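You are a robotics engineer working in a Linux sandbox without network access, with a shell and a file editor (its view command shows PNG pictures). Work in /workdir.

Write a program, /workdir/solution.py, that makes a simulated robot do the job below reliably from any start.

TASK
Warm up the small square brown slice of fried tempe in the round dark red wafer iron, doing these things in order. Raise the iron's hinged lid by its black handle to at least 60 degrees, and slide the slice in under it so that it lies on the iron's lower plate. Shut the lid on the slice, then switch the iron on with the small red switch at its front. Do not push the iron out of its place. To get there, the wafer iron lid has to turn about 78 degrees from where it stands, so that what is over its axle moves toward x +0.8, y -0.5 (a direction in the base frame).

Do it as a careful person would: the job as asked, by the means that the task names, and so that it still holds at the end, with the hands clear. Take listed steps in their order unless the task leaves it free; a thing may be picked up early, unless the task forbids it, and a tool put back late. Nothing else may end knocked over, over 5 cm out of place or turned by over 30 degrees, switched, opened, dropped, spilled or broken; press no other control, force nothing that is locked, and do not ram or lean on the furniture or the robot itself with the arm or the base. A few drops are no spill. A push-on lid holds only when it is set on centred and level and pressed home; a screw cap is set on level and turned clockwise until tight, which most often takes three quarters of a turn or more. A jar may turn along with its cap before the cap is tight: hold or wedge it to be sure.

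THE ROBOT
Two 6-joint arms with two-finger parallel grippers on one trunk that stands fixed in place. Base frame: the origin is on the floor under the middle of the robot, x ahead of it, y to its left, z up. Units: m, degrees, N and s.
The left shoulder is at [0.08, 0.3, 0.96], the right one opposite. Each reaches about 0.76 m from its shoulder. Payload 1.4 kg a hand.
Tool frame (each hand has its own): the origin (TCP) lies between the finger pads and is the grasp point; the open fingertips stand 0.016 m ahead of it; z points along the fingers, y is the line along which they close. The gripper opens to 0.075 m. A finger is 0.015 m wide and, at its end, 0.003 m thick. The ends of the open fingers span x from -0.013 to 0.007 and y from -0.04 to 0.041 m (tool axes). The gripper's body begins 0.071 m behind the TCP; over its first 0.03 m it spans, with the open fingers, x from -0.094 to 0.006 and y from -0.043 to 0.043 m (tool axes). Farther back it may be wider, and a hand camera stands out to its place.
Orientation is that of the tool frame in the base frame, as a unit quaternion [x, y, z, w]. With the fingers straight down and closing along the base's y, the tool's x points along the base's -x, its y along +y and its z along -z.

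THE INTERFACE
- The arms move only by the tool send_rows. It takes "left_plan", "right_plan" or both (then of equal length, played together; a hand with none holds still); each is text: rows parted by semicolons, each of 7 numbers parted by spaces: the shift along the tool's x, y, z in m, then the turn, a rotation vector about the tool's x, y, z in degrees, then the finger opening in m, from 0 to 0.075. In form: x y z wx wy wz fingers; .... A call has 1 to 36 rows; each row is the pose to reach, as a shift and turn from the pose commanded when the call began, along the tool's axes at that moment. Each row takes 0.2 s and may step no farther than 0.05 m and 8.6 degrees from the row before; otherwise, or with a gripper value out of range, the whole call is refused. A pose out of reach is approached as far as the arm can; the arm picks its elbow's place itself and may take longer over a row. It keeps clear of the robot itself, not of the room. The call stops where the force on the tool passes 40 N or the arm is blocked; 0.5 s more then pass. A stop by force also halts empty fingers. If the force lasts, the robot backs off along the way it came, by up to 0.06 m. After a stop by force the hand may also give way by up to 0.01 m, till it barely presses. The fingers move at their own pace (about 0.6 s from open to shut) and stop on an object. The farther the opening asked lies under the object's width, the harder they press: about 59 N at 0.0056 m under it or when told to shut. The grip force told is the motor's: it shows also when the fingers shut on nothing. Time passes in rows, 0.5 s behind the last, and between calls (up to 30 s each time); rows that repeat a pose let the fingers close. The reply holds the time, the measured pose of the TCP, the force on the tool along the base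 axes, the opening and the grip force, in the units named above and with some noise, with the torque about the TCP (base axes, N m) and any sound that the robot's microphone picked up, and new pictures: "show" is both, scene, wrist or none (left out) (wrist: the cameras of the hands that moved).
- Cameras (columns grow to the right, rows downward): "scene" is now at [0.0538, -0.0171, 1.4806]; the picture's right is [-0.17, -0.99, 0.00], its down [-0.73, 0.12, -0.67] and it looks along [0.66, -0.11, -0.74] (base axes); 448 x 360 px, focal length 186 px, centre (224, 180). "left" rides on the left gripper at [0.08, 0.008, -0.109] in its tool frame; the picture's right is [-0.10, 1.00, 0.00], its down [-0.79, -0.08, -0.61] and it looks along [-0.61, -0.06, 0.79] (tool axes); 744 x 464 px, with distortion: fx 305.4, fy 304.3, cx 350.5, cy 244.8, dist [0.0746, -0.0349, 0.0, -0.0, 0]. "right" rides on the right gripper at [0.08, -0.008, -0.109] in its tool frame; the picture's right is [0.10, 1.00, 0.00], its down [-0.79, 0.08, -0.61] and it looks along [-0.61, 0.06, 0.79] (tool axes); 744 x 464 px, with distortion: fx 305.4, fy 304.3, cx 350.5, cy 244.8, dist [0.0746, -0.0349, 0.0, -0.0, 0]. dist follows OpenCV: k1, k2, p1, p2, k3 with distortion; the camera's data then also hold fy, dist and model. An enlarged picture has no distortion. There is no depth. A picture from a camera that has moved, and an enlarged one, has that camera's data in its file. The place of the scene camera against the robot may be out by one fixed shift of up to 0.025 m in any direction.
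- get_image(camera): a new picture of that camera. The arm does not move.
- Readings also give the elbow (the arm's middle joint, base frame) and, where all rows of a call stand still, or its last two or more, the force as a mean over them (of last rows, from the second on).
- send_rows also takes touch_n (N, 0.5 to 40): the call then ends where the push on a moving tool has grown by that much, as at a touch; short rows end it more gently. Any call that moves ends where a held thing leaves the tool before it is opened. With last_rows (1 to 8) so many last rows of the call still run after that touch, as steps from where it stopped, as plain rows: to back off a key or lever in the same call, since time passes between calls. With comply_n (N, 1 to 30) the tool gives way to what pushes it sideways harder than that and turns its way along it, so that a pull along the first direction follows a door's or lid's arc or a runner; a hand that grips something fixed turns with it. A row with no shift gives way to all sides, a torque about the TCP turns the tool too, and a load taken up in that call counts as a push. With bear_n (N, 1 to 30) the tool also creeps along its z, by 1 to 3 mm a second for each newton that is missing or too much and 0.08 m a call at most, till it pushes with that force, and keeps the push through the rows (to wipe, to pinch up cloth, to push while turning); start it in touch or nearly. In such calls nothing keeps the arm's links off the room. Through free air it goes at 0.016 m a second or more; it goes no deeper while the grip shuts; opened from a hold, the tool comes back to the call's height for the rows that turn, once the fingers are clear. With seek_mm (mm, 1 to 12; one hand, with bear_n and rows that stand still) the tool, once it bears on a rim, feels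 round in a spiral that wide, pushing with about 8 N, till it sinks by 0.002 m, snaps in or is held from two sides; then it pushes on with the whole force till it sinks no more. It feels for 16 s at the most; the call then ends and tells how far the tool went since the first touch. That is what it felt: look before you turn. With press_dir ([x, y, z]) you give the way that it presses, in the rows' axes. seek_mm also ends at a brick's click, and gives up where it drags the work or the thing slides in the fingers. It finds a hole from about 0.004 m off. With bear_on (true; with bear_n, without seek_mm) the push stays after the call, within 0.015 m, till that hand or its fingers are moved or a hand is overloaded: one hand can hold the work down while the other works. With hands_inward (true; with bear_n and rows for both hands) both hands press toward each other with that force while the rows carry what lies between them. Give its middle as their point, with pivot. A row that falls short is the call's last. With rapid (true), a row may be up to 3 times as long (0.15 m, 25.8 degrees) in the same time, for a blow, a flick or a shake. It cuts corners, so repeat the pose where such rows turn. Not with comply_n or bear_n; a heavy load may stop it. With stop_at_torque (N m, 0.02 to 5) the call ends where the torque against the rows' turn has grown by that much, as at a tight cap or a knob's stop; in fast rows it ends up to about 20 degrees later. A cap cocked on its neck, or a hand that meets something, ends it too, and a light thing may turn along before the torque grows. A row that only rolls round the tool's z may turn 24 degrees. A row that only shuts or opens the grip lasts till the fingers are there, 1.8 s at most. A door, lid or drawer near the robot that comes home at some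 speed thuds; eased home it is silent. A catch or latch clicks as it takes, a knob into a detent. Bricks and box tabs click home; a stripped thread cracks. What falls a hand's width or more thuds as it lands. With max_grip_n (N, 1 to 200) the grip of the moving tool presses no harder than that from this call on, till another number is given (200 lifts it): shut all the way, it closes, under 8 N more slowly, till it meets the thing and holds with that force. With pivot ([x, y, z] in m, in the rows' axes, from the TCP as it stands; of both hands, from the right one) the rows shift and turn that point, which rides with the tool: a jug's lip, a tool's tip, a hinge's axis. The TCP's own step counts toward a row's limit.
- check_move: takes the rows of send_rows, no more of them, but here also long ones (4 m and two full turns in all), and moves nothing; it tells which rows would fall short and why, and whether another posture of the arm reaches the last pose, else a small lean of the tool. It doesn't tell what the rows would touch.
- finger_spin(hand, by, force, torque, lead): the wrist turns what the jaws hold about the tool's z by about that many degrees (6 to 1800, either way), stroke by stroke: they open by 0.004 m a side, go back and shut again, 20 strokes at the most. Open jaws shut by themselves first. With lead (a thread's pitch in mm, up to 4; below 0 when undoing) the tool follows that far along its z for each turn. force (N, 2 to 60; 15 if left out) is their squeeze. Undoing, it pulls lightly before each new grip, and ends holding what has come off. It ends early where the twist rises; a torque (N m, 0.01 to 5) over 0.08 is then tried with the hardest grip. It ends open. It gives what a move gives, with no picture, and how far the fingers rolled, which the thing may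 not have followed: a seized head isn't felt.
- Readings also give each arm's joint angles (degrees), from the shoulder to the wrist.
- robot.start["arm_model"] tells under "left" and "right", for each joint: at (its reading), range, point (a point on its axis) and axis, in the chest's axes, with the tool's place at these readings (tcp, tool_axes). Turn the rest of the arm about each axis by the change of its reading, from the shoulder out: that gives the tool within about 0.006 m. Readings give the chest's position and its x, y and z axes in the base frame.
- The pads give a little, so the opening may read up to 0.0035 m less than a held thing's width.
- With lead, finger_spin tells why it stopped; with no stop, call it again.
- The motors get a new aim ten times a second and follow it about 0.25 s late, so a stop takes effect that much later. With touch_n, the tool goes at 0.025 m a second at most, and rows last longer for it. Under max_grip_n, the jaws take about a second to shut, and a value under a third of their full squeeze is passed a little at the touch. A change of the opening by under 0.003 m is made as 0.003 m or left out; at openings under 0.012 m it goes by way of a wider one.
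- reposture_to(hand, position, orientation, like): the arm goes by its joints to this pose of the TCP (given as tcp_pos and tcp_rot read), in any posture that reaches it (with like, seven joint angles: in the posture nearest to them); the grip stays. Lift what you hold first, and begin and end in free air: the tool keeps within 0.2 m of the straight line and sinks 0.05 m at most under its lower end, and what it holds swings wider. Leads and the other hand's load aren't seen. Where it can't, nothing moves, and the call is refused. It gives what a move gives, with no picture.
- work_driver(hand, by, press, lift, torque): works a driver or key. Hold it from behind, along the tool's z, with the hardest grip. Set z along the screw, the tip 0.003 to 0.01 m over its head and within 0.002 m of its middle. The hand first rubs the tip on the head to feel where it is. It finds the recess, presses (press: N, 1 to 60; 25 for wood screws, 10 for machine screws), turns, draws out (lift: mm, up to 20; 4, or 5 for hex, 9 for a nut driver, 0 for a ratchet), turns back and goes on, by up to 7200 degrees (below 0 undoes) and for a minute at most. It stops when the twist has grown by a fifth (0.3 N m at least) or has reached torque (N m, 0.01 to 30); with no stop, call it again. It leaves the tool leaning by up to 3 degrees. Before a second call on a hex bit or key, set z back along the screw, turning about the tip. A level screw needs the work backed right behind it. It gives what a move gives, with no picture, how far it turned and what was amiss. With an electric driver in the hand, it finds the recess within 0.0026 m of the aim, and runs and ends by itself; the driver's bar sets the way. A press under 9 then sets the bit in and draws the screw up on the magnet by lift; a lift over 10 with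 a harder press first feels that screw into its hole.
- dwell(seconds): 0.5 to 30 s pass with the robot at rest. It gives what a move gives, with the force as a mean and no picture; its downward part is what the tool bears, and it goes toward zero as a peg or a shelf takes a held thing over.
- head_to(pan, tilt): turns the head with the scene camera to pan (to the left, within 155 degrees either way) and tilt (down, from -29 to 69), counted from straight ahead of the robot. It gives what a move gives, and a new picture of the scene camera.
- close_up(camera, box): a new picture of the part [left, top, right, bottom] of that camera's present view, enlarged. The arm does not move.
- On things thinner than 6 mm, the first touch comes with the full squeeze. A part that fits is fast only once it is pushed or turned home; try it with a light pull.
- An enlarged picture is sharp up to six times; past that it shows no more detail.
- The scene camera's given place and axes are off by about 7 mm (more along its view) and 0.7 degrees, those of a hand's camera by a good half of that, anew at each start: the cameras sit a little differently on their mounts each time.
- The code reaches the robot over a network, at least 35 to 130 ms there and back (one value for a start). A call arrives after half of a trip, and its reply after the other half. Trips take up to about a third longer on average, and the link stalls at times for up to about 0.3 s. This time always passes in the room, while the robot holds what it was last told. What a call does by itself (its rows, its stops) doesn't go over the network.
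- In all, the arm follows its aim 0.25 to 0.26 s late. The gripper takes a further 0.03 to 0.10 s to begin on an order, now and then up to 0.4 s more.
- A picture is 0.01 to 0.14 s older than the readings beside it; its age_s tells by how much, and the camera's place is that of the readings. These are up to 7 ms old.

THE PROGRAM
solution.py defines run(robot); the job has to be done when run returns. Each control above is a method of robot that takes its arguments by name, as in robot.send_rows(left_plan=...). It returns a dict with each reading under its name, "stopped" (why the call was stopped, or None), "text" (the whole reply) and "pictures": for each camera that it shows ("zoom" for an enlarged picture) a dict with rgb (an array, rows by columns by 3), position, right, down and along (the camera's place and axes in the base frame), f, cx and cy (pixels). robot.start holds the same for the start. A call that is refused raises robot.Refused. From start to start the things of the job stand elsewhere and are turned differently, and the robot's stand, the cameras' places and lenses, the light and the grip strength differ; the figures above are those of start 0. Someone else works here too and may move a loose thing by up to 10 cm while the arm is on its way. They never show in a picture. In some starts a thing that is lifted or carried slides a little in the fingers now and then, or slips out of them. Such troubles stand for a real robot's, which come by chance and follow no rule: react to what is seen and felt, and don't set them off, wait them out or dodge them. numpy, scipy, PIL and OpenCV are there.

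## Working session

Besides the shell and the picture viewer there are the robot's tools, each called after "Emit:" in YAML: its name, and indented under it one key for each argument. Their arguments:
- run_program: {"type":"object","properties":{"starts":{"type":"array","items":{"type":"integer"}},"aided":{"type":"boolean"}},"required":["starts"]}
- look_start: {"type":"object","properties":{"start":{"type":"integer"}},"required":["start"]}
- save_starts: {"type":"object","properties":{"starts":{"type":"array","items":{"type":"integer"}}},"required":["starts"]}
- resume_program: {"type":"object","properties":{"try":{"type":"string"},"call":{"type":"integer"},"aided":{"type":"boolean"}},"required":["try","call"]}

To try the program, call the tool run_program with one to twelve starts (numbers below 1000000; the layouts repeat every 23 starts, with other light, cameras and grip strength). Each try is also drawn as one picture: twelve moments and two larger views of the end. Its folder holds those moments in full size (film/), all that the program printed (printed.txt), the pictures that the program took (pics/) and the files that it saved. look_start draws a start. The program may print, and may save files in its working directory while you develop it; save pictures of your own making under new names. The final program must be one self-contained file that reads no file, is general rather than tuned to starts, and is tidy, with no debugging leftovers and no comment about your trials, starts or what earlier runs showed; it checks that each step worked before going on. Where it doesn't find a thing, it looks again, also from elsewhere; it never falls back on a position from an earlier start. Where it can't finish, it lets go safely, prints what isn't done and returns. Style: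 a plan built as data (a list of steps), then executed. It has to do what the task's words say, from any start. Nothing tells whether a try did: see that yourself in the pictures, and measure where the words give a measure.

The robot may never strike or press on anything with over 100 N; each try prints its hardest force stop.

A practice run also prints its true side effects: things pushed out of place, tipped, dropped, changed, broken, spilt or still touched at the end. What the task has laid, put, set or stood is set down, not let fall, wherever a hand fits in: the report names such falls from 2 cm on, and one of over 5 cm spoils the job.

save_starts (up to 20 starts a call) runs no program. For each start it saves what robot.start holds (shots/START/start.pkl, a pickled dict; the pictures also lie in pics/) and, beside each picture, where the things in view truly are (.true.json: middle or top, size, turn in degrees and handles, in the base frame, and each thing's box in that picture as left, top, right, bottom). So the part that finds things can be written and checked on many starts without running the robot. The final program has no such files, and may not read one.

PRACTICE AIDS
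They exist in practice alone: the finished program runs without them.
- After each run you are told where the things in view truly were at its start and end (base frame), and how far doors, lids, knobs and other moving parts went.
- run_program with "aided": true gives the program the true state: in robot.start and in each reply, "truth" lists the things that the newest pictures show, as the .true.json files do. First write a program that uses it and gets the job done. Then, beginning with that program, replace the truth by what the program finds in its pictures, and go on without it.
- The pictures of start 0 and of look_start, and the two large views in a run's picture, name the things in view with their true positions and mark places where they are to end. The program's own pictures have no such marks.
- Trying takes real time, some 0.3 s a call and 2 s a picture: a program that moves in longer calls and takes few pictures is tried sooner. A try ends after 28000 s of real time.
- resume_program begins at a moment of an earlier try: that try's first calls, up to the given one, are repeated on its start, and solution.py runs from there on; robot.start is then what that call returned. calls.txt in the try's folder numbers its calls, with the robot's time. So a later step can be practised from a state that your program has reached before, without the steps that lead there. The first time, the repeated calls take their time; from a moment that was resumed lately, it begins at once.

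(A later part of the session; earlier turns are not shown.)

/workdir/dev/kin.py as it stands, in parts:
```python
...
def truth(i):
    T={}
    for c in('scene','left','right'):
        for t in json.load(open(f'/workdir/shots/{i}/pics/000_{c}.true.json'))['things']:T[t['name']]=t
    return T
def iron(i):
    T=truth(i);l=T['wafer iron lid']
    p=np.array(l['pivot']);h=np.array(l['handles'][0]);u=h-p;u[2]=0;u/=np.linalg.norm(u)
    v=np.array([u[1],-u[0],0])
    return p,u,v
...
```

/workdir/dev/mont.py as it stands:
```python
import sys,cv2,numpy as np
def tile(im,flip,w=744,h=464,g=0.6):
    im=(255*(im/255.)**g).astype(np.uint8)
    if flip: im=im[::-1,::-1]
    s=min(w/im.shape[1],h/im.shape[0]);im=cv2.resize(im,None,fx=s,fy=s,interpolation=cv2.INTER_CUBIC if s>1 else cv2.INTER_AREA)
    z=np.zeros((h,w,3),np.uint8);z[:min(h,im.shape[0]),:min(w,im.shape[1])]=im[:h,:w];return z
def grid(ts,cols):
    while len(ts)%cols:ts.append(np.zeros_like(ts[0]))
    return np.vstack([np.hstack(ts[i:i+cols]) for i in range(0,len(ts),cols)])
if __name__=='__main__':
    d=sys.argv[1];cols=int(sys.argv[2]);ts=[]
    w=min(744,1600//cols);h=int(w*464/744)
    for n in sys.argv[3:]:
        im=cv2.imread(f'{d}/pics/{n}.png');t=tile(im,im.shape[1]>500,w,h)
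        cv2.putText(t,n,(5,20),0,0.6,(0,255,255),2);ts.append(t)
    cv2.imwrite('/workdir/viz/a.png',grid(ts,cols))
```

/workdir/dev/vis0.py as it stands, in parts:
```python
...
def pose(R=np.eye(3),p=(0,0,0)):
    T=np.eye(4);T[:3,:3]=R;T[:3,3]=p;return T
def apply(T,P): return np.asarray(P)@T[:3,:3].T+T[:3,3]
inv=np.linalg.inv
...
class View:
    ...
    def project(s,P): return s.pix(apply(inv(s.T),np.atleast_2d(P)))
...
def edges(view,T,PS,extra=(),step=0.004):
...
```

View /workdir/viz/a.png

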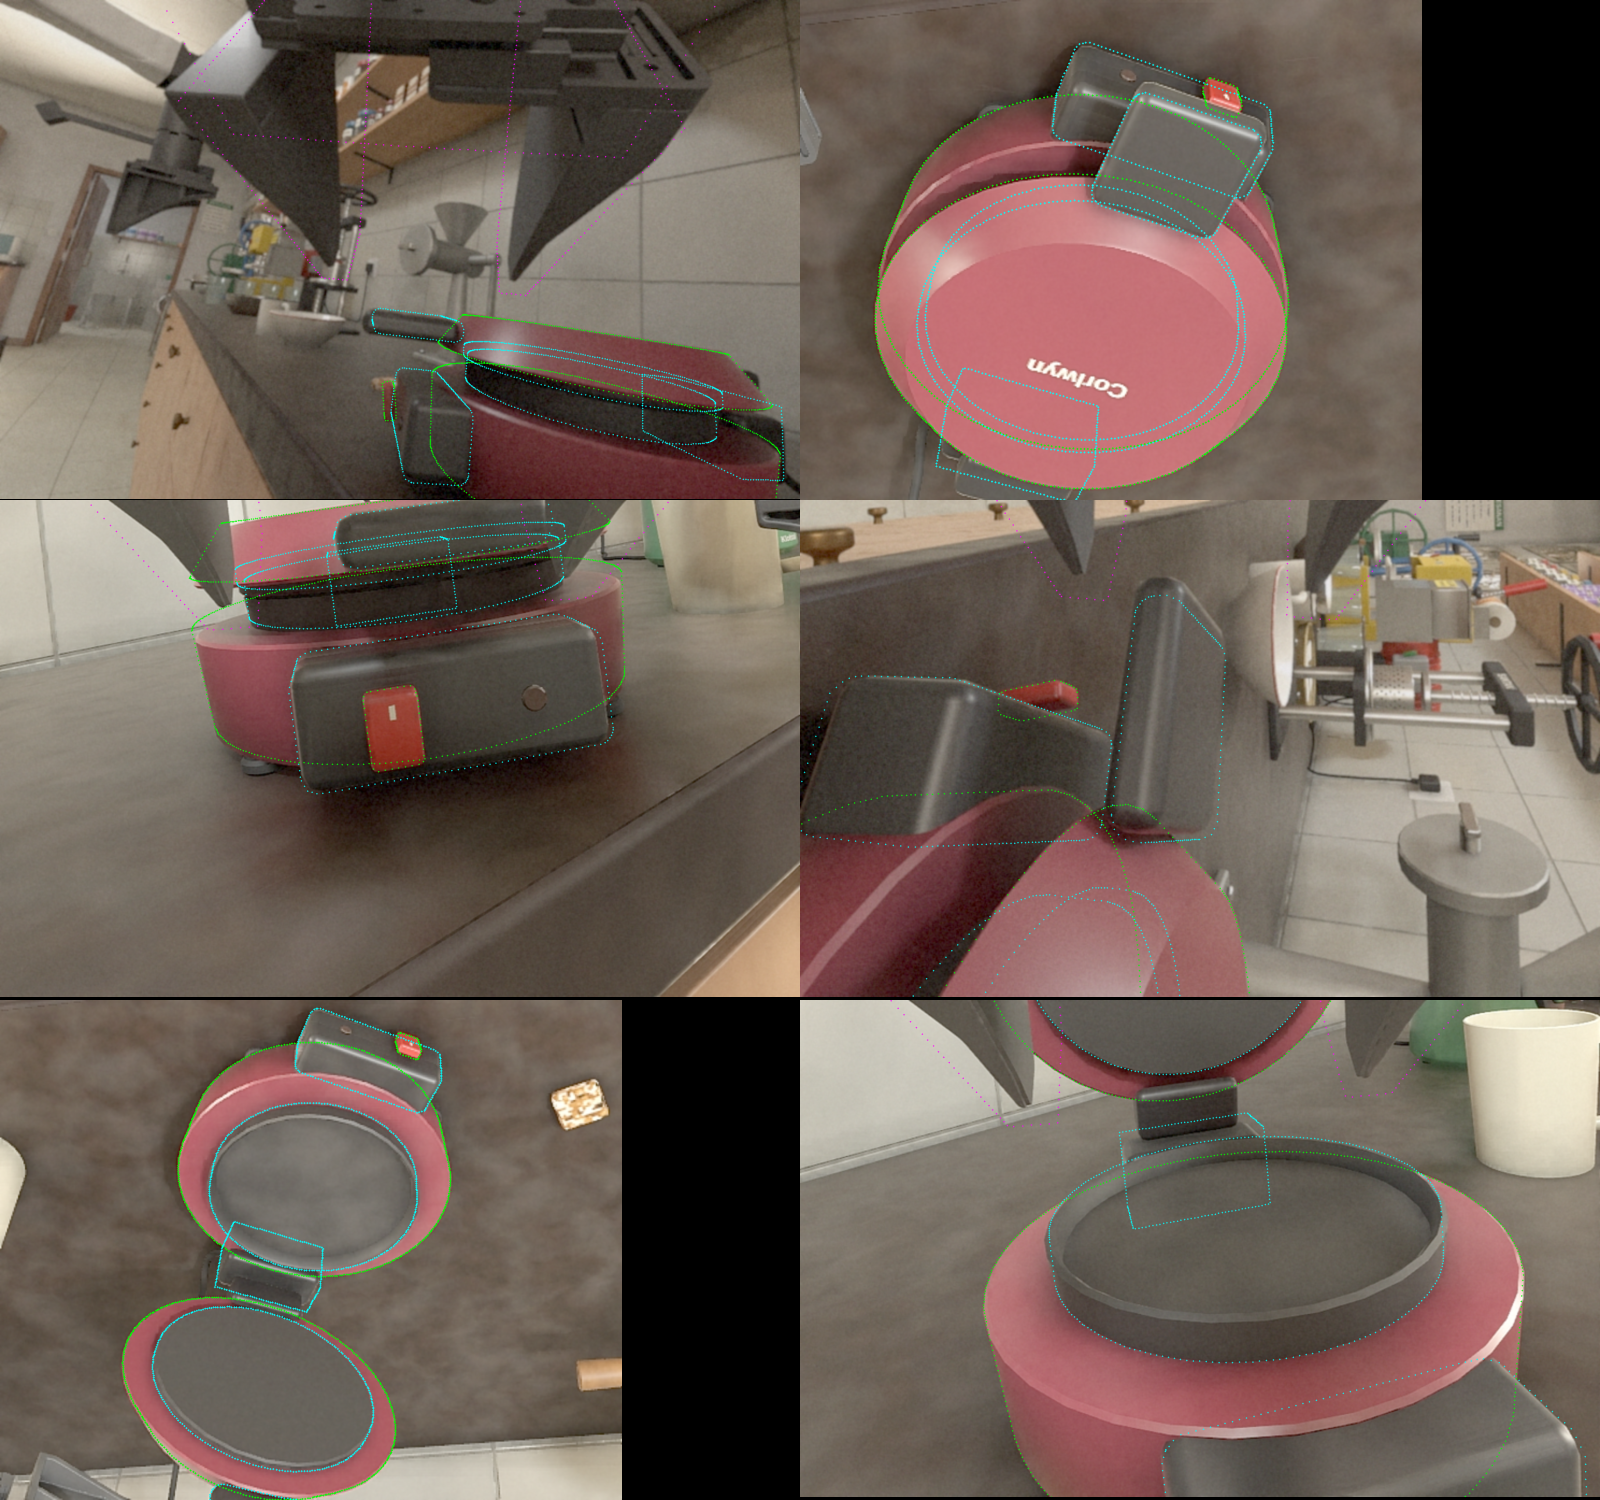

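```bash
cd /workdir/dev && cat > tips.py <<'EOF'
from vis0 import *
import pickle
from mont import grid
np.set_printoptions(precision=4,suppress=True,linewidth=200)
ts=[]
for i in range(23):
    s=pickle.load(open(f'../shots/{i}/start.pkl','rb'))
    for h in('left','right'):
        v=View(s['pictures'][h]);Tool=pose(Rot.from_quat(s[h+'_tcp_rot']).as_matrix(),s[h+'_tcp_pos'])
        if i<4:print(i,h,v.f,v.c,v.k,v.rgb.shape,(inv(Tool)@v.T)[:3,3],s[h+'_opening'])
        if h=='left' and s[h+'_tcp_pos'][0]<0.35 and len(ts)<8:
            uv=v.project(apply(Tool,[(x,y,z) for y in(-0.0375,0.0375) for x,z in((0,0.016),(0,0),(0.007,0.016))]))
            c=uv.mean(0).astype(int);x0,y0=c[0]-130,c[1]-40
            im=cv2.resize((255*(v.rgb[y0:y0+110,x0:x0+260,::-1]/255.)**.6).astype(np.uint8),None,fx=3,fy=3,interpolation=cv2.INTER_CUBIC)
            for k,p in enumerate(uv):cv2.circle(im,(int((p[0]-x0+.5)*3),int((p[1]-y0+.5)*3)),2,[(0,255,0),(0,0,255),(255,0,0)][k%3],-1)
            ts.append(im)
cv2.imwrite('../viz/a.png',grid(ts,2))
EOF
python3 tips.py
```

```text
0 left [305.4 304.3] [350.  244.3] [ 0.0746 -0.0349] (464, 744, 3) [ 0.0793  0.0077 -0.1099] 0.075
0 right [305.4 304.3] [350.  244.3] [ 0.0746 -0.0349] (464, 744, 3) [ 0.0805 -0.0073 -0.1087] 0.075
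1 left [305.4 304.3] [350.  244.3] [ 0.0746 -0.0349] (464, 744, 3) [ 0.0791  0.0083 -0.1096] 0.075
1 right [305.4 304.3] [350.  244.3] [ 0.0746 -0.0349] (464, 744, 3) [ 0.0805 -0.0077 -0.1087] 0.075
2 left [305.4 304.3] [350.  244.3] [ 0.0746 -0.0349] (464, 744, 3) [ 0.0791  0.0076 -0.1096] 0.0749
2 right [305.4 304.3] [350.  244.3] [ 0.0746 -0.0349] (464, 744, 3) [ 0.0804 -0.0076 -0.1091] 0.0749
3 left [305.4 304.3] [350.  244.3] [ 0.0746 -0.0349] (464, 744, 3) [ 0.079   0.008  -0.1096] 0.075
3 right [305.4 304.3] [350.  244.3] [ 0.0746 -0.0349] (464, 744, 3) [ 0.0807 -0.0076 -0.1088] 0.075
```

View /workdir/viz/a.png

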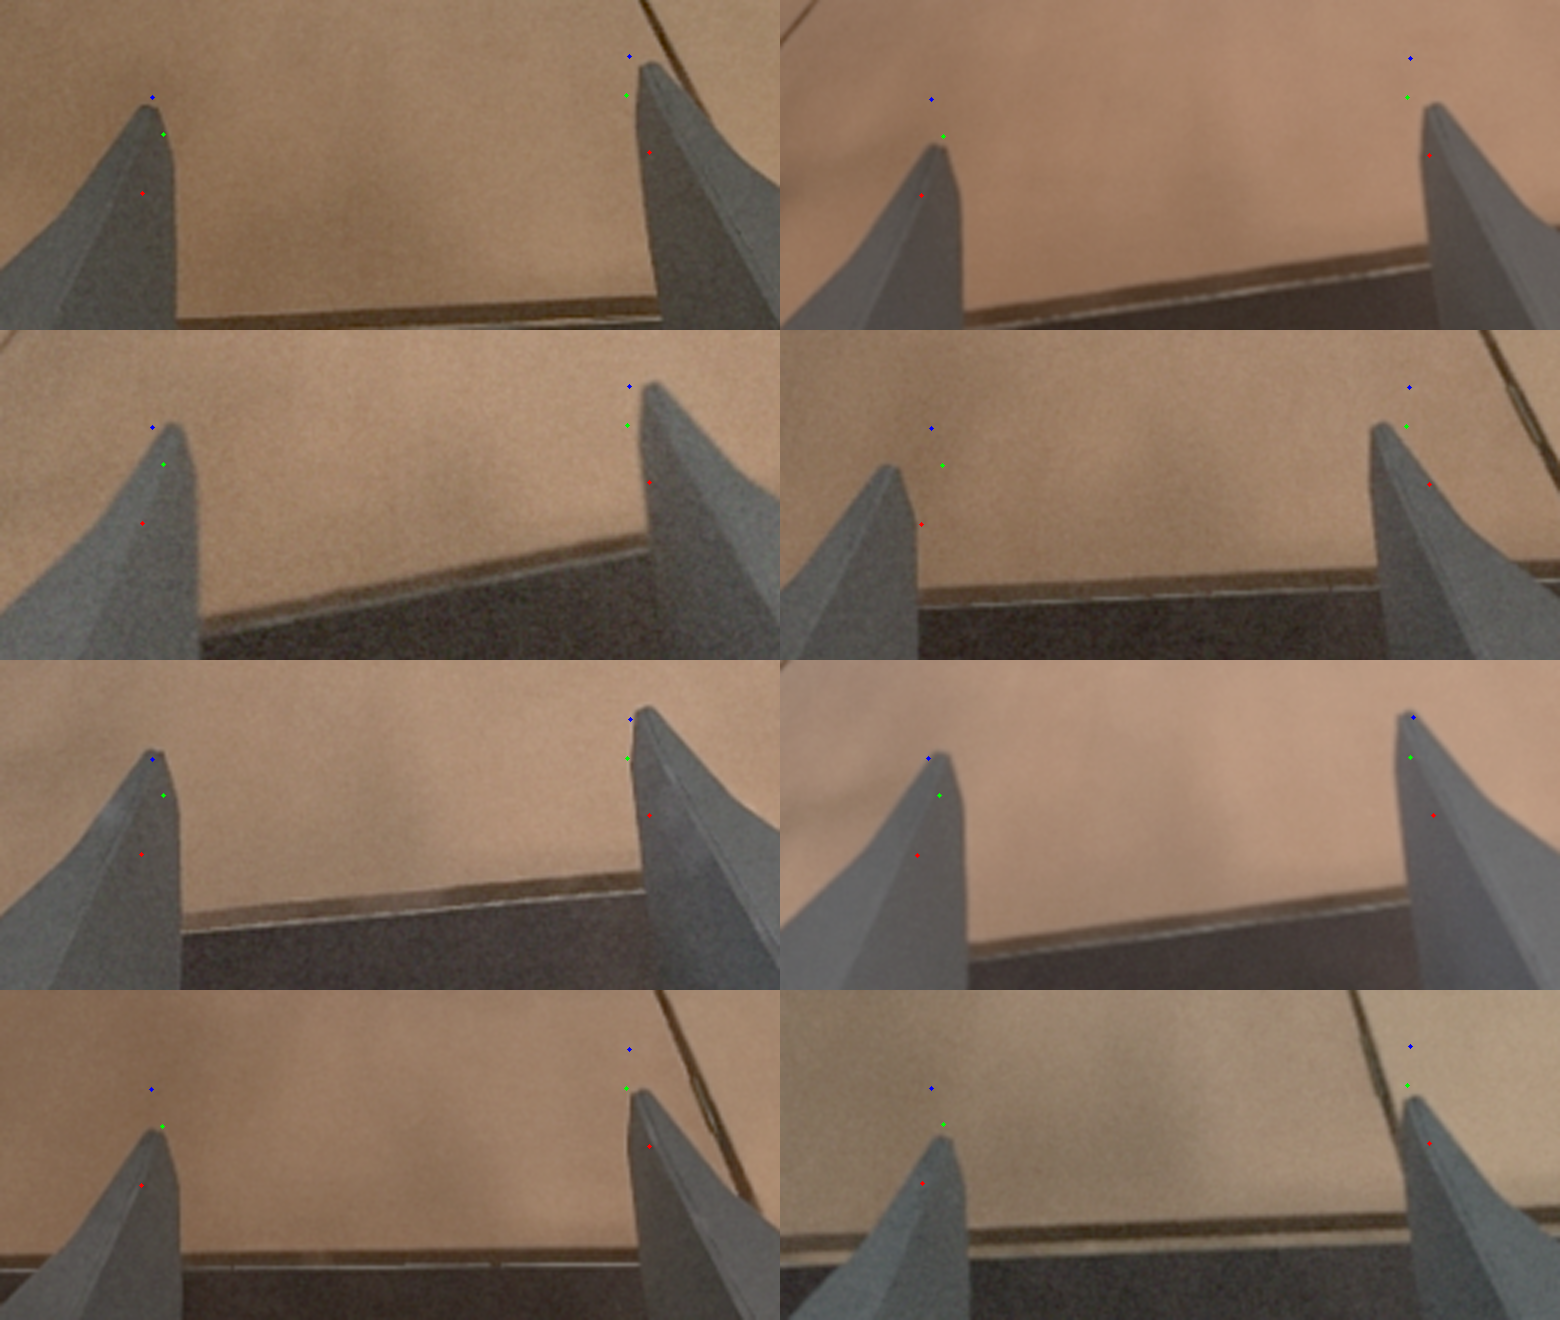

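```bash
cd /workdir/dev && cat > tips2.py <<'EOF'
from vis0 import *
import pickle
from mont import grid
np.set_printoptions(precision=4,suppress=True,linewidth=200)
P0=np.array([-0.022,0.0,-0.006, -0.008,0,0.016, 0.004,0,0.016, 0.004,0.002,0.016, 0.006,0.008,-0.015]).reshape(-1,3)
free=[(0,0),(1,0),(1,2),(2,0),(3,1),(4,1)]
def poly(x):
    P=P0.copy()
    for k,(i,j) in enumerate(free):P[i,j]+=x[k]
    P[3,0]=P[2,0];return P
NS=[8,5,2,14]
def samples(P,o):
    A=[];B=[];S=[]
    for g in(-1,1):
        Q=(P+[0,o/2,0])*[1,g,1]
        for k,n in enumerate(NS):
            t=(np.arange(n)+.5)[:,None]/n
            A.append(Q[k]*(1-t)+Q[k+1]*t);B.append(A[-1]+1e-3*(Q[k+1]-Q[k]));S+=[g]*n
    return np.vstack(A),np.vstack(B),np.array(S)
def proj(it,A,t):return it['v'].project(apply(it['Tool'],A+t))
items=[]
for i in range(23):
    s=pickle.load(open(f'../shots/{i}/start.pkl','rb'))
    for h in('left','right'):
        if s[h+'_tcp_pos'][0]>0.35:continue
        items.append(dict(i=i,h=h,v=View(s['pictures'][h]),Tool=pose(Rot.from_quat(s[h+'_tcp_rot']).as_matrix(),s[h+'_tcp_pos']),o=0.075,t=np.zeros(3)))
x=np.zeros(len(free))
def meas(it,reach):
    A,B,S=samples(poly(x),it['o']);a=proj(it,A,it['t']);e=proj(it,B,it['t'])-a;e/=np.linalg.norm(e,axis=1,keepdims=True)
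    n=e[:,::-1]*[1,-1]*S[:,None]
    s=np.arange(-reach-1,reach+1.1,.5);X=a[:,None]+s[None,:,None]*n[:,None]
    L=np.log(map_coordinates(it['v'].lum,X[...,::-1].transpose(2,0,1),order=1)+60)
    L0=map_coordinates(it['v'].lum,X[...,::-1].transpose(2,0,1),order=1)
    d=L0[:,4:]-L0[:,:-4];j=np.clip(d.argmax(1),1,d.shape[1]-2);i=np.arange(len(a))
    p,q,r=d[i,j-1],d[i,j],d[i,j+1]
    return a+(s[2:-2][j]+np.clip(.5*(p-r)/np.minimum(p-2*q+r,-1e-6),-1,1)*.5)[:,None]*n,n
for reach in(16,12,8,5,4,3,3):
    obs=[meas(it,reach) for it in items]
    def res(y):
        A=samples(poly(y[:len(free)]),0.075)[0];T=y[len(free):].reshape(-1,3)
        return np.concatenate([((proj(it,A,t)-U)*n).sum(1) for it,t,(U,n) in zip(items,T,obs)]+[T.ravel()/0.01,T.mean(0)/1e-4])
    y=least_squares(res,np.r_[x,np.ravel([it['t'] for it in items])],loss='soft_l1',f_scale=.5,x_scale=.001).x
    x=y[:len(free)]
    for it,t in zip(items,y[len(free):].reshape(-1,3)):it['t']=t
    print(reach,np.median(np.abs(res(y))))
print(poly(x));T=np.array([it['t'] for it in items]);print(T*1000,T.std(0))
for h in('left','right'):print(h,np.mean([it['t'] for it in items if it['h']==h],0))
ts=[]
for it in items[:6]:
    uv=proj(it,samples(poly(x),.075)[0],it['t']);c=uv.mean(0).astype(int);x0,y0=c[0]-130,c[1]-40
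    im=cv2.resize((255*(it['v'].rgb[y0:y0+80,x0:x0+260,::-1]/255.)**.6).astype(np.uint8),None,fx=3,fy=3,interpolation=cv2.INTER_CUBIC)
    for k,p in enumerate(uv):cv2.circle(im,(int((p[0]-x0+.5)*3),int((p[1]-y0+.5)*3)),1,(0,255,0),-1)
    ts.append(im)
cv2.imwrite('../viz/a.png',grid(ts,2))
EOF
time python3 tips2.py
```

```text
16 0.4207162136911793
12 0.26999668159365464
8 0.24836435367587145
5 0.20784338293681795
4 0.17910790751671668
3 0.17034061267988515
3 0.17008876451158383
[[-0.0245  0.     -0.006 ]
 [-0.0059  0.      0.0159]
 [ 0.0051  0.      0.016 ]
 [ 0.0051  0.0028  0.016 ]
 [ 0.006   0.0077 -0.015 ]]
[[ 1.5612  1.1385 -1.4155]
 [ 2.8067  1.353  -3.6195]
 [-3.9046  1.5222 -4.2169]
 [ 5.5311 -0.3103 -8.0702]
 [ 1.3748 -2.6472 -1.5454]
 [-0.7984  3.1344  5.406 ]
 [-2.4224 -6.0522 -2.4804]
 [-0.5284 -3.1845  2.3018]
 [ 2.073   1.281   2.8517]
 [-3.4712 -0.0666 11.1811]
 [ 0.1584  0.614  -1.5472]
 [-4.865   0.3847 -1.1299]
 [ 1.9262  2.0124 -2.0394]
 [-4.9135 -0.4129 14.1813]
 [-8.4718  0.0083  1.9369]
 [ 5.1977 -4.1242  0.5374]
 [-2.2843  8.1156 -3.1949]
 [-2.881   0.1438  4.4051]
 [ 0.7561  1.4926 -0.6128]
 [ 1.7795  2.0072 -6.8602]
 [ 3.7984  6.4394 -7.8919]
 [-1.2534  1.3889  2.7895]
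 [ 1.1039 -1.1604  0.2275]
 [ 2.1445 -0.8275 -0.0006]
 [ 5.6506 -1.1731 -1.6827]
 [-1.3528 -1.1172  0.0831]] [0.0034 0.0028 0.005 ]
left [-0.0012  0.0005  0.0006]
right [ 0.0013  0.0003 -0.0007]
real	0m9.851s
user	0m15.824s
sys	0m0.211s
```

View /workdir/viz/a.png

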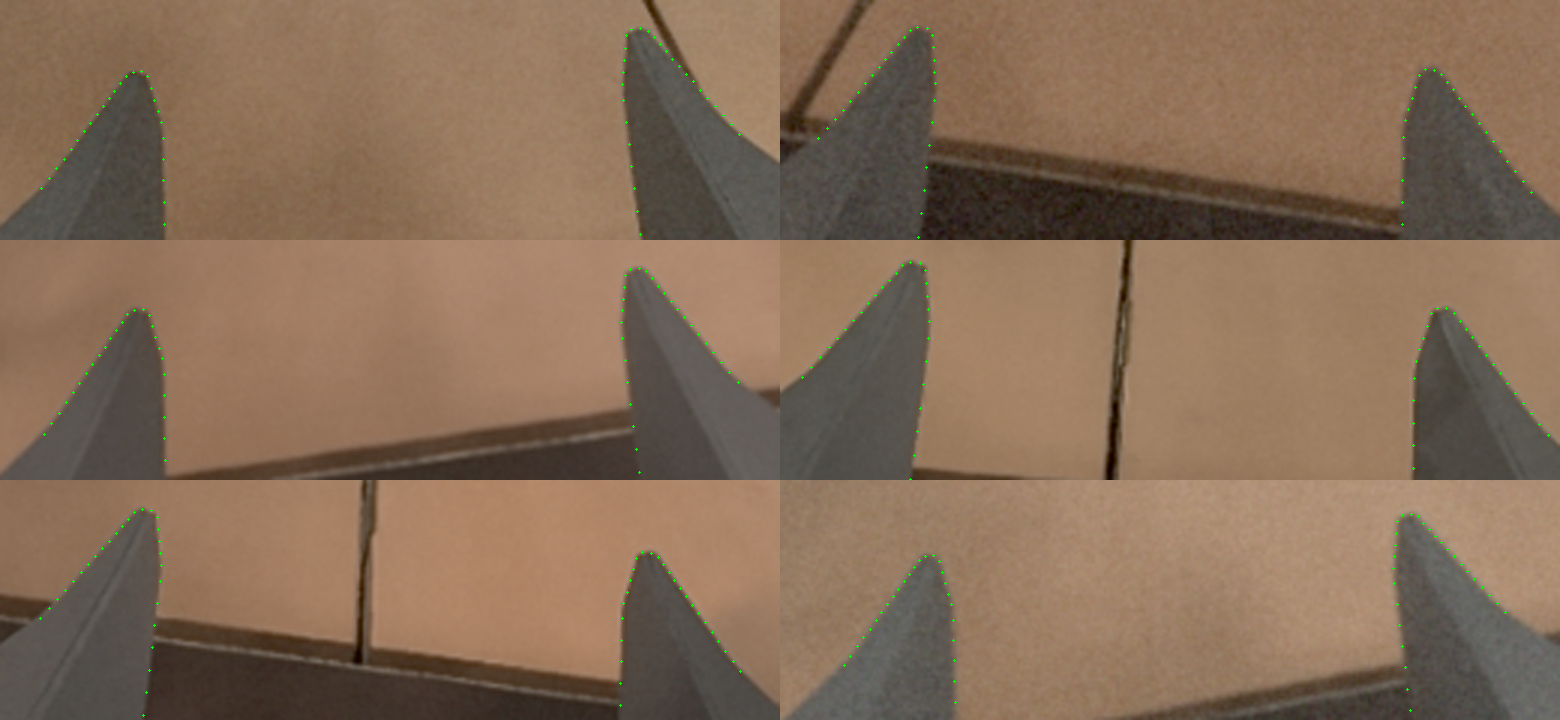

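```bash
cd /workdir/dev && cat > p1_geom.py <<'EOF'
"""Warm a slice of tempe in a wafer iron.

The right hand takes the lid's handle from the side and swings it; the left hand
carries the slice and presses the switch.  The arms' readings are some degrees off,
so before each contact the hand's own camera fits a model of the iron (or of the
slice) to its picture, and the hand is steered in the frame that it saw.

Iron frame: origin on the counter under the plate's middle, x from the handle to
the hinge, y along the hinge to the left, z up.  Poses are 4 x 4 matrices; lengths
are in metres and angles in degrees.
"""
from collections import namedtuple

import cv2
import numpy as np
from numpy.linalg import inv, norm
from scipy.ndimage import map_coordinates
from scipy.optimize import least_squares
from scipy.spatial import ConvexHull
from scipy.spatial.transform import Rotation


class Failed(Exception):
    """A step could not be done as it was tried."""


# ------------------------------------------------------------------ geometry

def pose(rotation=np.eye(3), position=(0, 0, 0)):
    matrix = np.eye(4)
    matrix[:3, :3], matrix[:3, 3] = rotation, position
    return matrix


def shift(x=0.0, y=0.0, z=0.0):
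    return pose(position=(x, y, z))


def turn(axis, degrees):
    return pose(Rotation.from_euler(axis, degrees, degrees=True).as_matrix())


def twist(x, about):
    """A shift x[:3] and a turn x[3:6] (radians) about a point."""
    rotation = Rotation.from_rotvec(x[3:6]).as_matrix()
    return pose(rotation, x[:3] + about - rotation @ about)


def apply(matrix, points):
    return np.asarray(points) @ matrix[:3, :3].T + matrix[:3, 3]


def unit(vectors):
    return vectors / (norm(vectors, axis=-1, keepdims=True) + 1e-12)


def bearing(vector):
    return np.degrees(np.arctan2(vector[1], vector[0]))


def wrap(angle, period=360.0):
    return (angle + period / 2) % period - period / 2


def tool_pose(position, heading, pitch, roll=0.0, point=(0, 0, 0)):
    """The tool with its `point` at `position` and its fingers `pitch` under level."""
    facing = turn("z", heading) @ turn("y", 90 + pitch) @ turn("z", roll)
    return shift(*position) @ facing @ shift(*-np.asarray(point))


def between(start, end, step, degrees):
    """Evenly spaced poses after `start`, up to and with `end`."""
    rotation = Rotation.from_matrix(start[:3, :3].T @ end[:3, :3]).as_rotvec()
    way = end[:3, 3] - start[:3, 3]
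    count = max(1, int(np.ceil(max(norm(way) / step, np.degrees(norm(rotation)) / degrees))))
    return [pose(start[:3, :3] @ Rotation.from_rotvec(rotation * t).as_matrix(),
                 start[:3, 3] + way * t) for t in np.arange(1, count + 1) / count]


# -------------------------------------------------------------------- shapes

RED, DARK, UNKNOWN = 1, 0, -1
Part = namedtuple("Part", "corners faces colour spacing")


def part(corners, colour, spacing=0.004):
    """A convex solid; `spacing` is the distance between samples of its outline."""
    faces = ConvexHull(corners).equations
    faces = faces[np.unique(faces.round(4), axis=0, return_index=True)[1]]
    return Part(np.asarray(corners), faces, colour, spacing)


def moved(solid, matrix):
    return solid._replace(corners=apply(matrix, solid.corners), faces=solid.faces @ inv(matrix))


def drum(*rings):
    """Corners of a round body through the given (radius, height) rings."""
    angle = np.linspace(0, 2 * np.pi, 48, endpoint=False)
    return np.vstack([np.c_[r * np.cos(angle), r * np.sin(angle), np.full(48, z)] for r, z in rings])


def block(low, high, rounding=0.0):
    """Corners of a box with rounded edges."""
    low, high = np.array(low), np.array(high)
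    signs = np.array([(i, j, k) for i in (-1, 1) for j in (-1, 1) for k in (-1, 1)])
    bulge = unit(np.argwhere(np.ones((2, 2, 2)))[1:].astype(float))
    core = (low + high) / 2 + signs * ((high - low) / 2 - rounding)
    return np.unique((core[:, None] + rounding * signs[:, None] * bulge).reshape(-1, 3), axis=0)


IRON_RADIUS = 0.104
PLATE_HEIGHT, PLATE_RADIUS = 0.057, 0.074
HINGE = np.array([0.112, 0.0, 0.074])
HANDLE_GRIP = np.array([-0.139, -0.010, 0.087])
SWITCH_AXLE = np.array([-0.1295, 0.020, 0.030])
SWITCH_TILT = 12.0

BASE = [part(drum((0.100, 0.0057), (IRON_RADIUS, 0.046), (0.1015, 0.050)), RED),
        part(drum((0.078, 0.050), (0.078, 0.0675)), DARK),
        part(block((-0.126, -0.050, 0.010), (-0.090, 0.050, 0.048), 0.005), DARK, 0.002),
        part(block((0.092, -0.040, 0.020), (0.130, 0.040, 0.070)), UNKNOWN)]
LID = [part(drum((0.1017, 0.074), (0.085, 0.0964)), RED),
       part(drum((0.0813, 0.0668), (0.0813, 0.074)), DARK),
       part(block((-0.156, -0.030, 0.080), (-0.095, 0.030, 0.0936), 0.004), DARK, 0.002),
       part(block((0.098, -0.032, 0.066), (0.124, 0.032, 0.100)), UNKNOWN)]
ROCKER = part(block((-0.006, -0.0078, -0.0113), (0.002, 0.0078, 0.0113), 0.0015), RED, 0.0013)

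SLICE_SIZE = np.array([0.037, 0.034, 0.012])
SLICE = block(-SLICE_SIZE / 2, SLICE_SIZE / 2, 0.004)

# Tool frame: a fingertip's outline as the hand's camera sees it (y from the pad).
FINGERTIP = np.array([(-0.0245, 0, -0.006), (-0.0059, 0, 0.016), (0.0051, 0, 0.016),
                      (0.0051, 0.0028, 0.016), (0.006, 0.0077, -0.015)])
TIP_CORNER, TIP_MIDDLE = (0.005, 0, 0.016), (0, 0, 0.016)


def lid_pose(angle):
    return shift(*HINGE) @ turn("y", angle) @ shift(*-HINGE)


def iron_parts(lid, rocker=-SWITCH_TILT):
    """The iron's solids: the lid's come first, the rocker last."""
    return ([moved(solid, lid_pose(lid)) for solid in LID] + BASE
            + [moved(ROCKER, shift(*SWITCH_AXLE) @ turn("y", rocker))])


def hand_parts(opening):
    """Solids that enclose the fingers and the gripper's body, in the tool frame."""
    profile = ((0.008, 0.019, 0.005), (-0.010, 0.019, 0.005), (0.009, -0.065, 0.018),
               (-0.098, -0.058, 0.014), (-0.098, -0.075, 0.014))
    fingers = [[(x, side * (opening / 2 + y), z) for x, z, thick in profile for y in (-0.002, thick)]
               for side in (-1, 1)]
    body = block((-0.098, -0.048, -0.120), (0.009, 0.048, -0.055))
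    return [part(corners, UNKNOWN) for corners in fingers + [body]]


def cast(solids, eye, rays):
    """For each ray, the index of the first solid that it meets (or -1), and how far."""
    nearest, which = np.full(len(rays), np.inf), np.full(len(rays), -1)
    for index, solid in enumerate(solids):
        slope = rays @ solid.faces[:, :3].T
        reach = -(solid.faces @ np.r_[eye, 1]) / np.where(np.abs(slope) < 1e-12, 1e-12, slope)
        enter = np.where(slope < 0, reach, 0).max(1)
        hit = (enter < np.where(slope >= 0, reach, np.inf).min(1)) & (enter < nearest)
        nearest[hit], which[hit] = enter[hit], index
    return which, nearest


def outline(solid, eye):
    """Points on a solid's outline as seen from `eye`, and the outward directions there."""
    rays = solid.corners - eye
    ahead = unit(rays.mean(0))
    across = np.linalg.svd(ahead[None])[2][1:]
    ring = solid.corners[ConvexHull(rays @ across.T / np.maximum(rays @ ahead, 1e-3)[:, None]).vertices]
    sides = np.roll(ring, -1, axis=0) - ring
    length = np.r_[0, np.cumsum(norm(sides, axis=1))]
    along = np.arange(solid.spacing / 2, length[-1], solid.spacing)
    side = np.searchsorted(length, along) - 1
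    points = ring[side] + unit(sides[side]) * (along - length[side])[:, None]
    outward = unit(np.cross(points - eye, sides[side]))
    return points, -outward * np.sign(outward @ ahead)[:, None], unit(sides[side])


def clearance(tool, opening, solids):
    """The least distance of the hand and its camera from the solids and the counter."""
    lens = block((0.066, -0.022, -0.128), (0.100, 0.022, -0.100))
    clouds = [solid.corners for solid in hand_parts(opening)] + [lens]
    points = np.vstack([(c[:, None] * t + c[None] * (1 - t)).reshape(-1, 3)
                        for c in clouds for t in (0.25, 0.5)])
    points = np.c_[apply(tool, points), np.ones(len(points))]
    return min((points @ solid.faces.T).max(1).min() for solid in solids)


EOF
cat > p2_vision.py <<'EOF'
# -------------------------------------------------------------------- vision

class View:
    """A picture with its camera; `hidden` are solids known to stand before the lens."""

    def __init__(self, picture, offset=(0, 0, 0), hidden=()):
        self.rgb = cv2.GaussianBlur(picture["rgb"].astype(np.float32), (0, 0), 0.9)
        self.size = np.array(self.rgb.shape[1::-1])
        u, _, vt = np.linalg.svd(np.array([picture[k] for k in ("right", "down", "along")]).T)
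        self.axes = u @ vt
        self.eye = np.asarray(picture["position"]) + offset
        self.focal = np.array([picture["f"], picture.get("fy", picture["f"])])
        self.centre = np.array([picture["cx"], picture["cy"]]) - 0.5
        self.bend = picture.get("dist", (0, 0))[:2]
        self.hidden = list(hidden)
        self.light = self.rgb.sum(2)
        self.red = self.rgb[..., 0] + self.rgb[..., 2] - 2 * self.rgb[..., 1]

    def _stretch(self, flat):
        r2 = np.minimum((flat * flat).sum(-1, keepdims=True), 2.3)
        return 1 + self.bend[0] * r2 + self.bend[1] * r2 * r2

    def project(self, points):
        local = (np.asarray(points) - self.eye) @ self.axes
        flat = local[..., :2] / np.maximum(local[..., 2:], 1e-4)
        return flat * self._stretch(flat) * self.focal + self.centre

    def rays(self, pixels):
        flat = bent = (np.atleast_2d(pixels) - self.centre) / self.focal
        for _ in range(4):
            flat = bent / self._stretch(flat)
        return unit(np.c_[flat, np.ones(len(flat))]) @ self.axes.T

    def inside(self, pixels, margin=4):
        return ((pixels >= margin) & (pixels < self.size - 1 - margin)).all(-1)

    def red_mask(self):
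        """From -1 (not the iron's red) to 1 (surely)."""
        return np.clip((self.red / (self.light + 30) - 0.2) / 0.08, -1, 1)

    def box_round(self, point, radius):
        """The box for a close-up that shows `radius` all round a point."""
        half = radius * self.focal[0] / norm(point - self.eye) * self.size / self.size[1]
        half = np.clip(half, self.size / 12, self.size / 2 - 1)
        middle = np.clip(self.project(point), half, self.size - half)
        return [int(round(v)) for v in (*(middle - half), *(middle + half))]


def sample(image, pixels):
    return map_coordinates(image, np.moveaxis(pixels[..., ::-1], -1, 0), order=1, mode="nearest")


def peak(values, index):
    """The top of each row's hill near `index`, as a fractional index, and its height."""
    rows, last = np.arange(len(values)), values.shape[1] - 2
    for _ in range(4):
        index = np.clip(index, 1, last)
        near = np.stack([values[rows, index + k] for k in (-1, 0, 1)])
        top = index + np.clip((near[0] - near[2]) / np.minimum(2 * (near[0] - 2 * near[1] + near[2]), -1e-6), -1, 1)
        index = index + near.argmax(0) - 1
    return top, near[1]


def camera_offset(view, tool, opening):
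    """Where a hand's camera truly sits (tool axes), told by the fingertips in its picture."""
    points, ahead, sides = [], [], []
    for side in (-1, 1):
        line = (FINGERTIP + (0, opening / 2, 0)) * (1, side, 1)
        for start, end, count in zip(line, line[1:], (8, 5, 2, 14)):
            points += [start + (end - start) * t for t in (np.arange(count) + 0.5) / count]
            ahead += [(end - start) * 0.01] * count
            sides += [side] * count
    points = np.array(points)

    def pixels(offset):
        return view.project(apply(tool, points - offset))

    along = unit(pixels(-np.array(ahead)) - pixels(0))
    outward = along[:, ::-1] * (1, -1) * np.array(sides)[:, None]
    shade = np.log(view.light + 30)
    grid = np.mgrid[-0.016:0.0161:0.001, -0.014:0.0141:0.001, -0.021:0.0211:0.003].reshape(3, -1).T
    tried = pixels(grid[:, None])
    rise = sample(shade, tried + 1.5 * outward) - sample(shade, tried - 1.5 * outward)
    offset = grid[np.clip(rise, -0.1, 0.3).sum(1).argmax()]
    for reach in (4, 3, 2):
        steps = np.arange(-reach - 1, reach + 1.1, 0.5)
        profile = sample(view.light, pixels(offset)[:, None] + steps[:, None] * outward[:, None])
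        rise = profile[:, 4:] - profile[:, :-4]
        top, height = peak(rise, rise.argmax(1))
        found = pixels(offset) + (steps[2] + top * 0.5)[:, None] * outward
        clear = height > 12
        fit = least_squares(lambda x: np.r_[((pixels(x) - found) * outward).sum(1) * clear, x / 0.01],
                            offset, loss="cauchy", f_scale=0.5, x_scale=0.001)
        offset = fit.x
    agree = (np.abs(fit.fun[:-3]) < 0.7) & clear
    return offset, agree.reshape(2, -1).mean(1).min()


Sighting = namedtuple("Sighting", "frame lid share count")


def solids_in(view, frame, lid, rocker=-SWITCH_TILT):
    """All that the view is known to hold, the colour of each, and the eye, in the iron's frame."""
    solids = iron_parts(lid, rocker) + [moved(solid, inv(frame)) for solid in view.hidden]
    return solids, np.array([solid.colour for solid in solids] + [DARK]), apply(inv(frame), view.eye)


def red_borders(view, frame, lid, rocker):
    """Where the model's red borders on other colours: points, their solids, and the ways out of red."""
    solids, colours, eye = solids_in(view, frame, lid, rocker)
    borders = []
    for index, solid in enumerate(solids):
        if solid.colour == UNKNOWN:
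            continue
        points, outward, along = outline(solid, eye)
        within, _ = cast(solids, eye, points - 0.0015 * outward - eye)
        beyond, depth = cast(solids, eye, points + 0.0015 * outward - eye)
        pixels = view.project(apply(frame, points))
        keep = (within == index) & (colours[beyond] == 1 - solid.colour) & (depth > 0.985) & view.inside(pixels)
        normal = unit(view.project(apply(frame, points + 1e-4 * along)) - pixels)[:, ::-1] * (1, -1)
        out = np.sign(((view.project(apply(frame, points + 1e-4 * outward)) - pixels) * normal).sum(1))
        normal *= out[:, None] * (1 if solid.colour == RED else -1)
        borders.append((points[keep], np.full(keep.sum(), index), normal[keep]))
    return [np.concatenate(column) for column in zip(*borders)]


def find_borders(view, pixels, normals, reach):
    """Looks along each normal for where red ends; gives the places and which were found."""
    steps = np.arange(-reach - 2, reach + 2.1, 0.5)
    lines = pixels[:, None] + steps[:, None] * normals[:, None]
    sideways = normals[:, None, ::-1] * (1.5, -1.5)
    red, light = (np.mean([sample(image, lines + k * sideways) for k in (-1, 0, 1)], 0)
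                  for image in (view.red, view.light))
    drop = red[:, :-6] - red[:, 6:]
    hue = np.maximum(red / (light + 30), 0)
    sure = np.clip((hue[:, :-6] - hue[:, 6:]) / 0.12, 0, 1)
    best = (np.sqrt(np.maximum(drop, 0)) * sure * np.exp(-0.35 * (steps[3:-3] / reach) ** 2)).argmax(1)
    top, height = peak(drop, best)
    found = (height > 5) & (sure[np.arange(len(best)), best] > 0.4)
    return pixels + (steps[3] + top * 0.5)[:, None] * normals, found


def fit_iron(view, frame, lid, about, doubt, reaches=(16, 10, 6, 4, 3), rocker=-SWITCH_TILT):
    """Bends the iron's pose and lid angle onto the picture's red borders.

    `doubt` tells how far the given pose may be off: shift, tilt, turn and lid angle.
    """
    first, scale = frame, np.r_[[doubt[0]] * 3, np.radians([doubt[1], doubt[1], doubt[2], doubt[3]])]
    first_lid, x = lid, np.zeros(7)
    for reach in reaches:
        points, solid, normals = red_borders(view, frame, lid, rocker)
        if len(points) < 20:
            return Sighting(first, first_lid, 0.0, 0)
        places, found = find_borders(view, view.project(apply(frame, points)), normals, reach)
        on_lid, shut = solid < len(LID), apply(inv(lid_pose(lid)), points)

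        def misfit(x):
            swung = apply(lid_pose(first_lid + np.degrees(x[6])), shut)
            pixels = view.project(apply(twist(x, about) @ first, np.where(on_lid[:, None], swung, points)))
            return ((pixels - places) * normals).sum(1)[found]

        def cost(x):
            soft = max(0.7, reach / 5)
            error = misfit(x) / soft
            return np.r_[np.sign(error) * np.sqrt(np.log1p(error * error)), 2 * x / scale]

        x = least_squares(cost, x, x_scale=scale, max_nfev=15).x
        frame, lid = twist(x, about) @ first, first_lid + np.degrees(x[6])
    count = int((np.abs(misfit(x)) < 1.5).sum())
    return Sighting(frame, lid, count / len(points), count)


def slide_iron(view, frame, lid, reach, cell=5):
    """Slides the model's red patch over the picture; gives the best score and pose."""
    cells = view.size // cell
    pad = reach // cell
    grid = np.stack(np.meshgrid(*(np.arange(-pad, n + pad) for n in cells)), -1)
    solids, colours, eye = solids_in(view, frame, lid)
    rays = view.rays(((grid + 0.5) * cell - 0.5).reshape(-1, 2)) @ frame[:3, :3]
    seen = colours[cast(solids[:len(solids) - len(view.hidden)], eye, rays)[0]].reshape(grid.shape[:2])
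    covered = cast(solids[len(solids) - len(view.hidden):], eye, rays)[0].reshape(grid.shape[:2]) >= 0
    patch = (seen == RED).astype(np.float32)
    patch -= (cv2.dilate(patch, np.ones((7, 7))) > 0) & (seen == DARK)
    mask = cv2.resize(view.red_mask()[:cells[1] * cell, :cells[0] * cell], tuple(cells), interpolation=cv2.INTER_AREA)
    mask[covered[pad:-pad, pad:-pad]] = 0
    scores = cv2.matchTemplate(patch, mask + 0.5 * (mask < 0), cv2.TM_CCORR)
    row, column = np.unravel_index(scores.argmax(), scores.shape)
    middle = apply(frame, (0, 0, PLATE_HEIGHT))
    ray = view.rays(view.project(middle) + (pad - np.array([column, row])) * cell)[0]
    return scores.max(), shift(*(view.eye + ray * norm(middle - view.eye) - middle)) @ frame


def red_blobs(view):
    """Guesses of the iron's place from the picture's larger red patches, the largest first."""
    count, labels, stats, middles = cv2.connectedComponentsWithStats((view.red_mask() > 0).astype(np.uint8))
    guesses = []
    for index in 1 + np.argsort(-stats[1:count, cv2.CC_STAT_AREA])[:3]:
        rays = view.rays(np.argwhere(labels == index)[:, ::-1])
        ahead = view.rays(middles[index])[0]
        width = np.ptp(rays @ unit(np.cross(ahead, (0, 0, 1))))
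        if 0.12 < width < 0.7:
            guesses.append(view.eye + ahead * 2 * IRON_RADIUS / width)
    return guesses


def search_iron(view, lid):
    """The upright iron in a close picture of it, whichever way it is turned."""
    guesses = red_blobs(view)
    if not guesses:
        return Sighting(np.eye(4), lid, 0.0, 0)
    place = shift(*guesses[0]) @ shift(z=-0.07)
    tried = sorted((slide_iron(view, place @ turn("z", yaw), lid, 60, 6) for yaw in range(0, 360, 12)),
                   key=lambda result: -result[0])
    return max((fit_iron(view, frame, lid, frame[:3, 3], (0.05, 0.7, 15, 1)) for _, frame in tried[:3]),
               key=lambda sighting: sighting.share)


def mottled(rgb):
    """Whether these pixels are patchy golden brown and pale, like the slice."""
    warmth = (rgb[:, 0] - rgb[:, 2]) / (rgb[:, 0] + rgb[:, 2] + 1)
    low, high = np.percentile(warmth, (12, 88))
    return high > 0.22 and high - low > 0.1


def spot_slices(view, frame, level, cell=0.002, span=0.5):
    """Middles (iron frame) of slice-like patches on the plane `level`, the likeliest first."""
    axis = np.arange(-span, span, cell)
    points = np.stack([*np.meshgrid(axis, axis), np.full((len(axis),) * 2, level + SLICE_SIZE[2] / 2)], -1)
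    pixels = view.project(apply(frame, points)).astype(np.float32)
    plan = cv2.remap(view.rgb, pixels[..., 0], pixels[..., 1], cv2.INTER_LINEAR, borderMode=cv2.BORDER_REPLICATE)
    ground = cv2.medianBlur(plan[..., 0].astype(np.uint8), 45)
    bright = (plan[..., 0] > 1.45 * ground + 14) & view.inside(pixels, 0)
    bright = cv2.morphologyEx(bright.astype(np.uint8), cv2.MORPH_CLOSE, np.ones((3, 3)))
    bright = cv2.morphologyEx(bright, cv2.MORPH_OPEN, np.ones((4, 4)))
    count, labels, stats, _ = cv2.connectedComponentsWithStats(bright)
    spots = []
    for index in range(1, count):
        size = stats[index, cv2.CC_STAT_AREA] * cell ** 2 / (SLICE_SIZE[0] * SLICE_SIZE[1])
        if 0.35 < size < 4 and mottled(plan[labels == index]):
            spots.append((abs(np.log(size / 1.4)), points[labels == index].mean(0)))
    return [middle for _, middle in sorted(spots, key=lambda spot: spot[0])]


def fit_slice(view, frame, middle, doubt):
    """The slice's middle and yaw (iron frame) from its outline near `middle`, or None.

    `doubt` tells how far the height of `middle` may be off.
    """
    centre = view.project(apply(frame, middle))
    radius = 0.025 * view.focal[0] / norm(apply(frame, middle) - view.eye)
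    rows, columns = np.indices(view.light.shape)
    away = np.hypot(columns - centre[0], rows - centre[1]) / radius
    red = view.rgb[..., 0]
    if (away < 0.6).sum() < 20:
        return None
    ground, top = np.median(red[(away > 1.1) & (away < 1.8)]), np.percentile(red[away < 1.1], 85)
    bright = ((red > ground + 0.3 * (top - ground)) & (away < 1.8)).astype(np.uint8)
    bright = cv2.morphologyEx(bright, cv2.MORPH_OPEN, np.ones((3, 3)))
    gap = np.ones((int(radius / 8) + 1,) * 2)
    count, labels = cv2.connectedComponents(cv2.dilate(bright, gap))
    if count < 2 or top < 1.3 * ground + 10:
        return None
    patch = (labels == np.bincount(labels[(labels > 0) & (away < 1.8)], (2 - away)[(labels > 0) & (away < 1.8)]).argmax()) & (bright > 0)
    pixels = np.argwhere(patch)[:, ::-1]
    if len(pixels) < 30 or not view.inside(pixels, 1).all() or not mottled(view.rgb[patch]):
        return None
    angle = np.linspace(0, 2 * np.pi, 48, endpoint=False)
    ways = np.array([np.cos(angle), np.sin(angle)])
    extent = (pixels @ ways).max(0)

    def cost(x):
        corners = apply(frame @ shift(*x[:3]) @ turn("z", x[3]), SLICE)
        error = ((view.project(corners) @ ways).max(0) - extent) / radius * 0.025
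        return np.r_[error / 0.001, (x[2] - middle[2]) / doubt]

    fit = min((least_squares(cost, np.r_[middle, yaw], x_scale=(0.005, 0.005, 0.005, 10), loss="soft_l1", max_nfev=30)
               for yaw in range(0, 180, 45)), key=lambda result: result.cost)
    return (fit.x[:3], fit.x[3], np.sqrt(np.mean(fit.fun ** 2))) if np.sqrt(np.mean(fit.fun ** 2)) < 1.5 else None


EOF
cat p1_geom.py p2_vision.py > v.py
cat > t.py <<'EOF'
from v import *
import pickle,time
from kin import iron,truth
np.set_printoptions(precision=1,suppress=True,linewidth=200)
def frame_true(i):
    p,u,v=iron(i);return shift(p[0],p[1],0.868)@turn('z',bearing(-u))@shift(-0.112)
for i in range(23):
    s=pickle.load(open(f'../shots/{i}/start.pkl','rb'));V=View(s['pictures']['scene']);F=frame_true(i)
    t0=time.time();g=red_blobs(V);sg=search_iron(V,0);t1=time.time()
    sp=spot_slices(V,sg.frame,0)
    st=apply(inv(F),truth(i)['fried tempe slice']['centre'])
    out=[]
    for h in('left','right'):
        o,q=camera_offset(View(s['pictures'][h]),pose(Rotation.from_quat(s[h+'_tcp_rot']).as_matrix(),s[h+'_tcp_pos']),0.075);out+=[o*1000,'%.2f'%q]
    print(i,len(g),(g[0]-F[:3,3])*1000,'fit',(sg.frame-F)[:3,3]*1000,'%.1f'%wrap(bearing(sg.frame[:,0])-bearing(F[:,0])),'%.2f'%sg.share,'%.1fs'%(t1-t0),[(m-st)*1000 for m in sp][:2],*out)
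EOF
python3 t.py
```

```text
Traceback (most recent call last):
  File "/workdir/dev/t.py", line 9, in <module>
    t0=time.time();g=red_blobs(V);sg=search_iron(V,0);t1=time.time()
                                     ~~~~~~~~~~~^^^^^
  File "/workdir/dev/v.py", line 406, in search_iron
    tried = sorted((slide_iron(view, place @ turn("z", yaw), lid, 60, 6) for yaw in range(0, 360, 12)),
  File "/workdir/dev/v.py", line 406, in <genexpr>
    tried = sorted((slide_iron(view, place @ turn("z", yaw), lid, 60, 6) for yaw in range(0, 360, 12)),
                    ~~~~~~~~~~^^^^^^^^^^^^^^^^^^^^^^^^^^^^^^^^^^^^^^^^^^
  File "/workdir/dev/v.py", line 380, in slide_iron
    scores = cv2.matchTemplate(patch, mask + 0.5 * (mask < 0), cv2.TM_CCORR)
cv2.error: OpenCV(4.12.0) /io/opencv/modules/imgproc/src/templmatch.cpp:1168: error: (-215:Assertion failed) (depth == CV_8U || depth == CV_32F) && type == _templ.type() && _img.dims() <= 2 in function 'matchTemplate'
```

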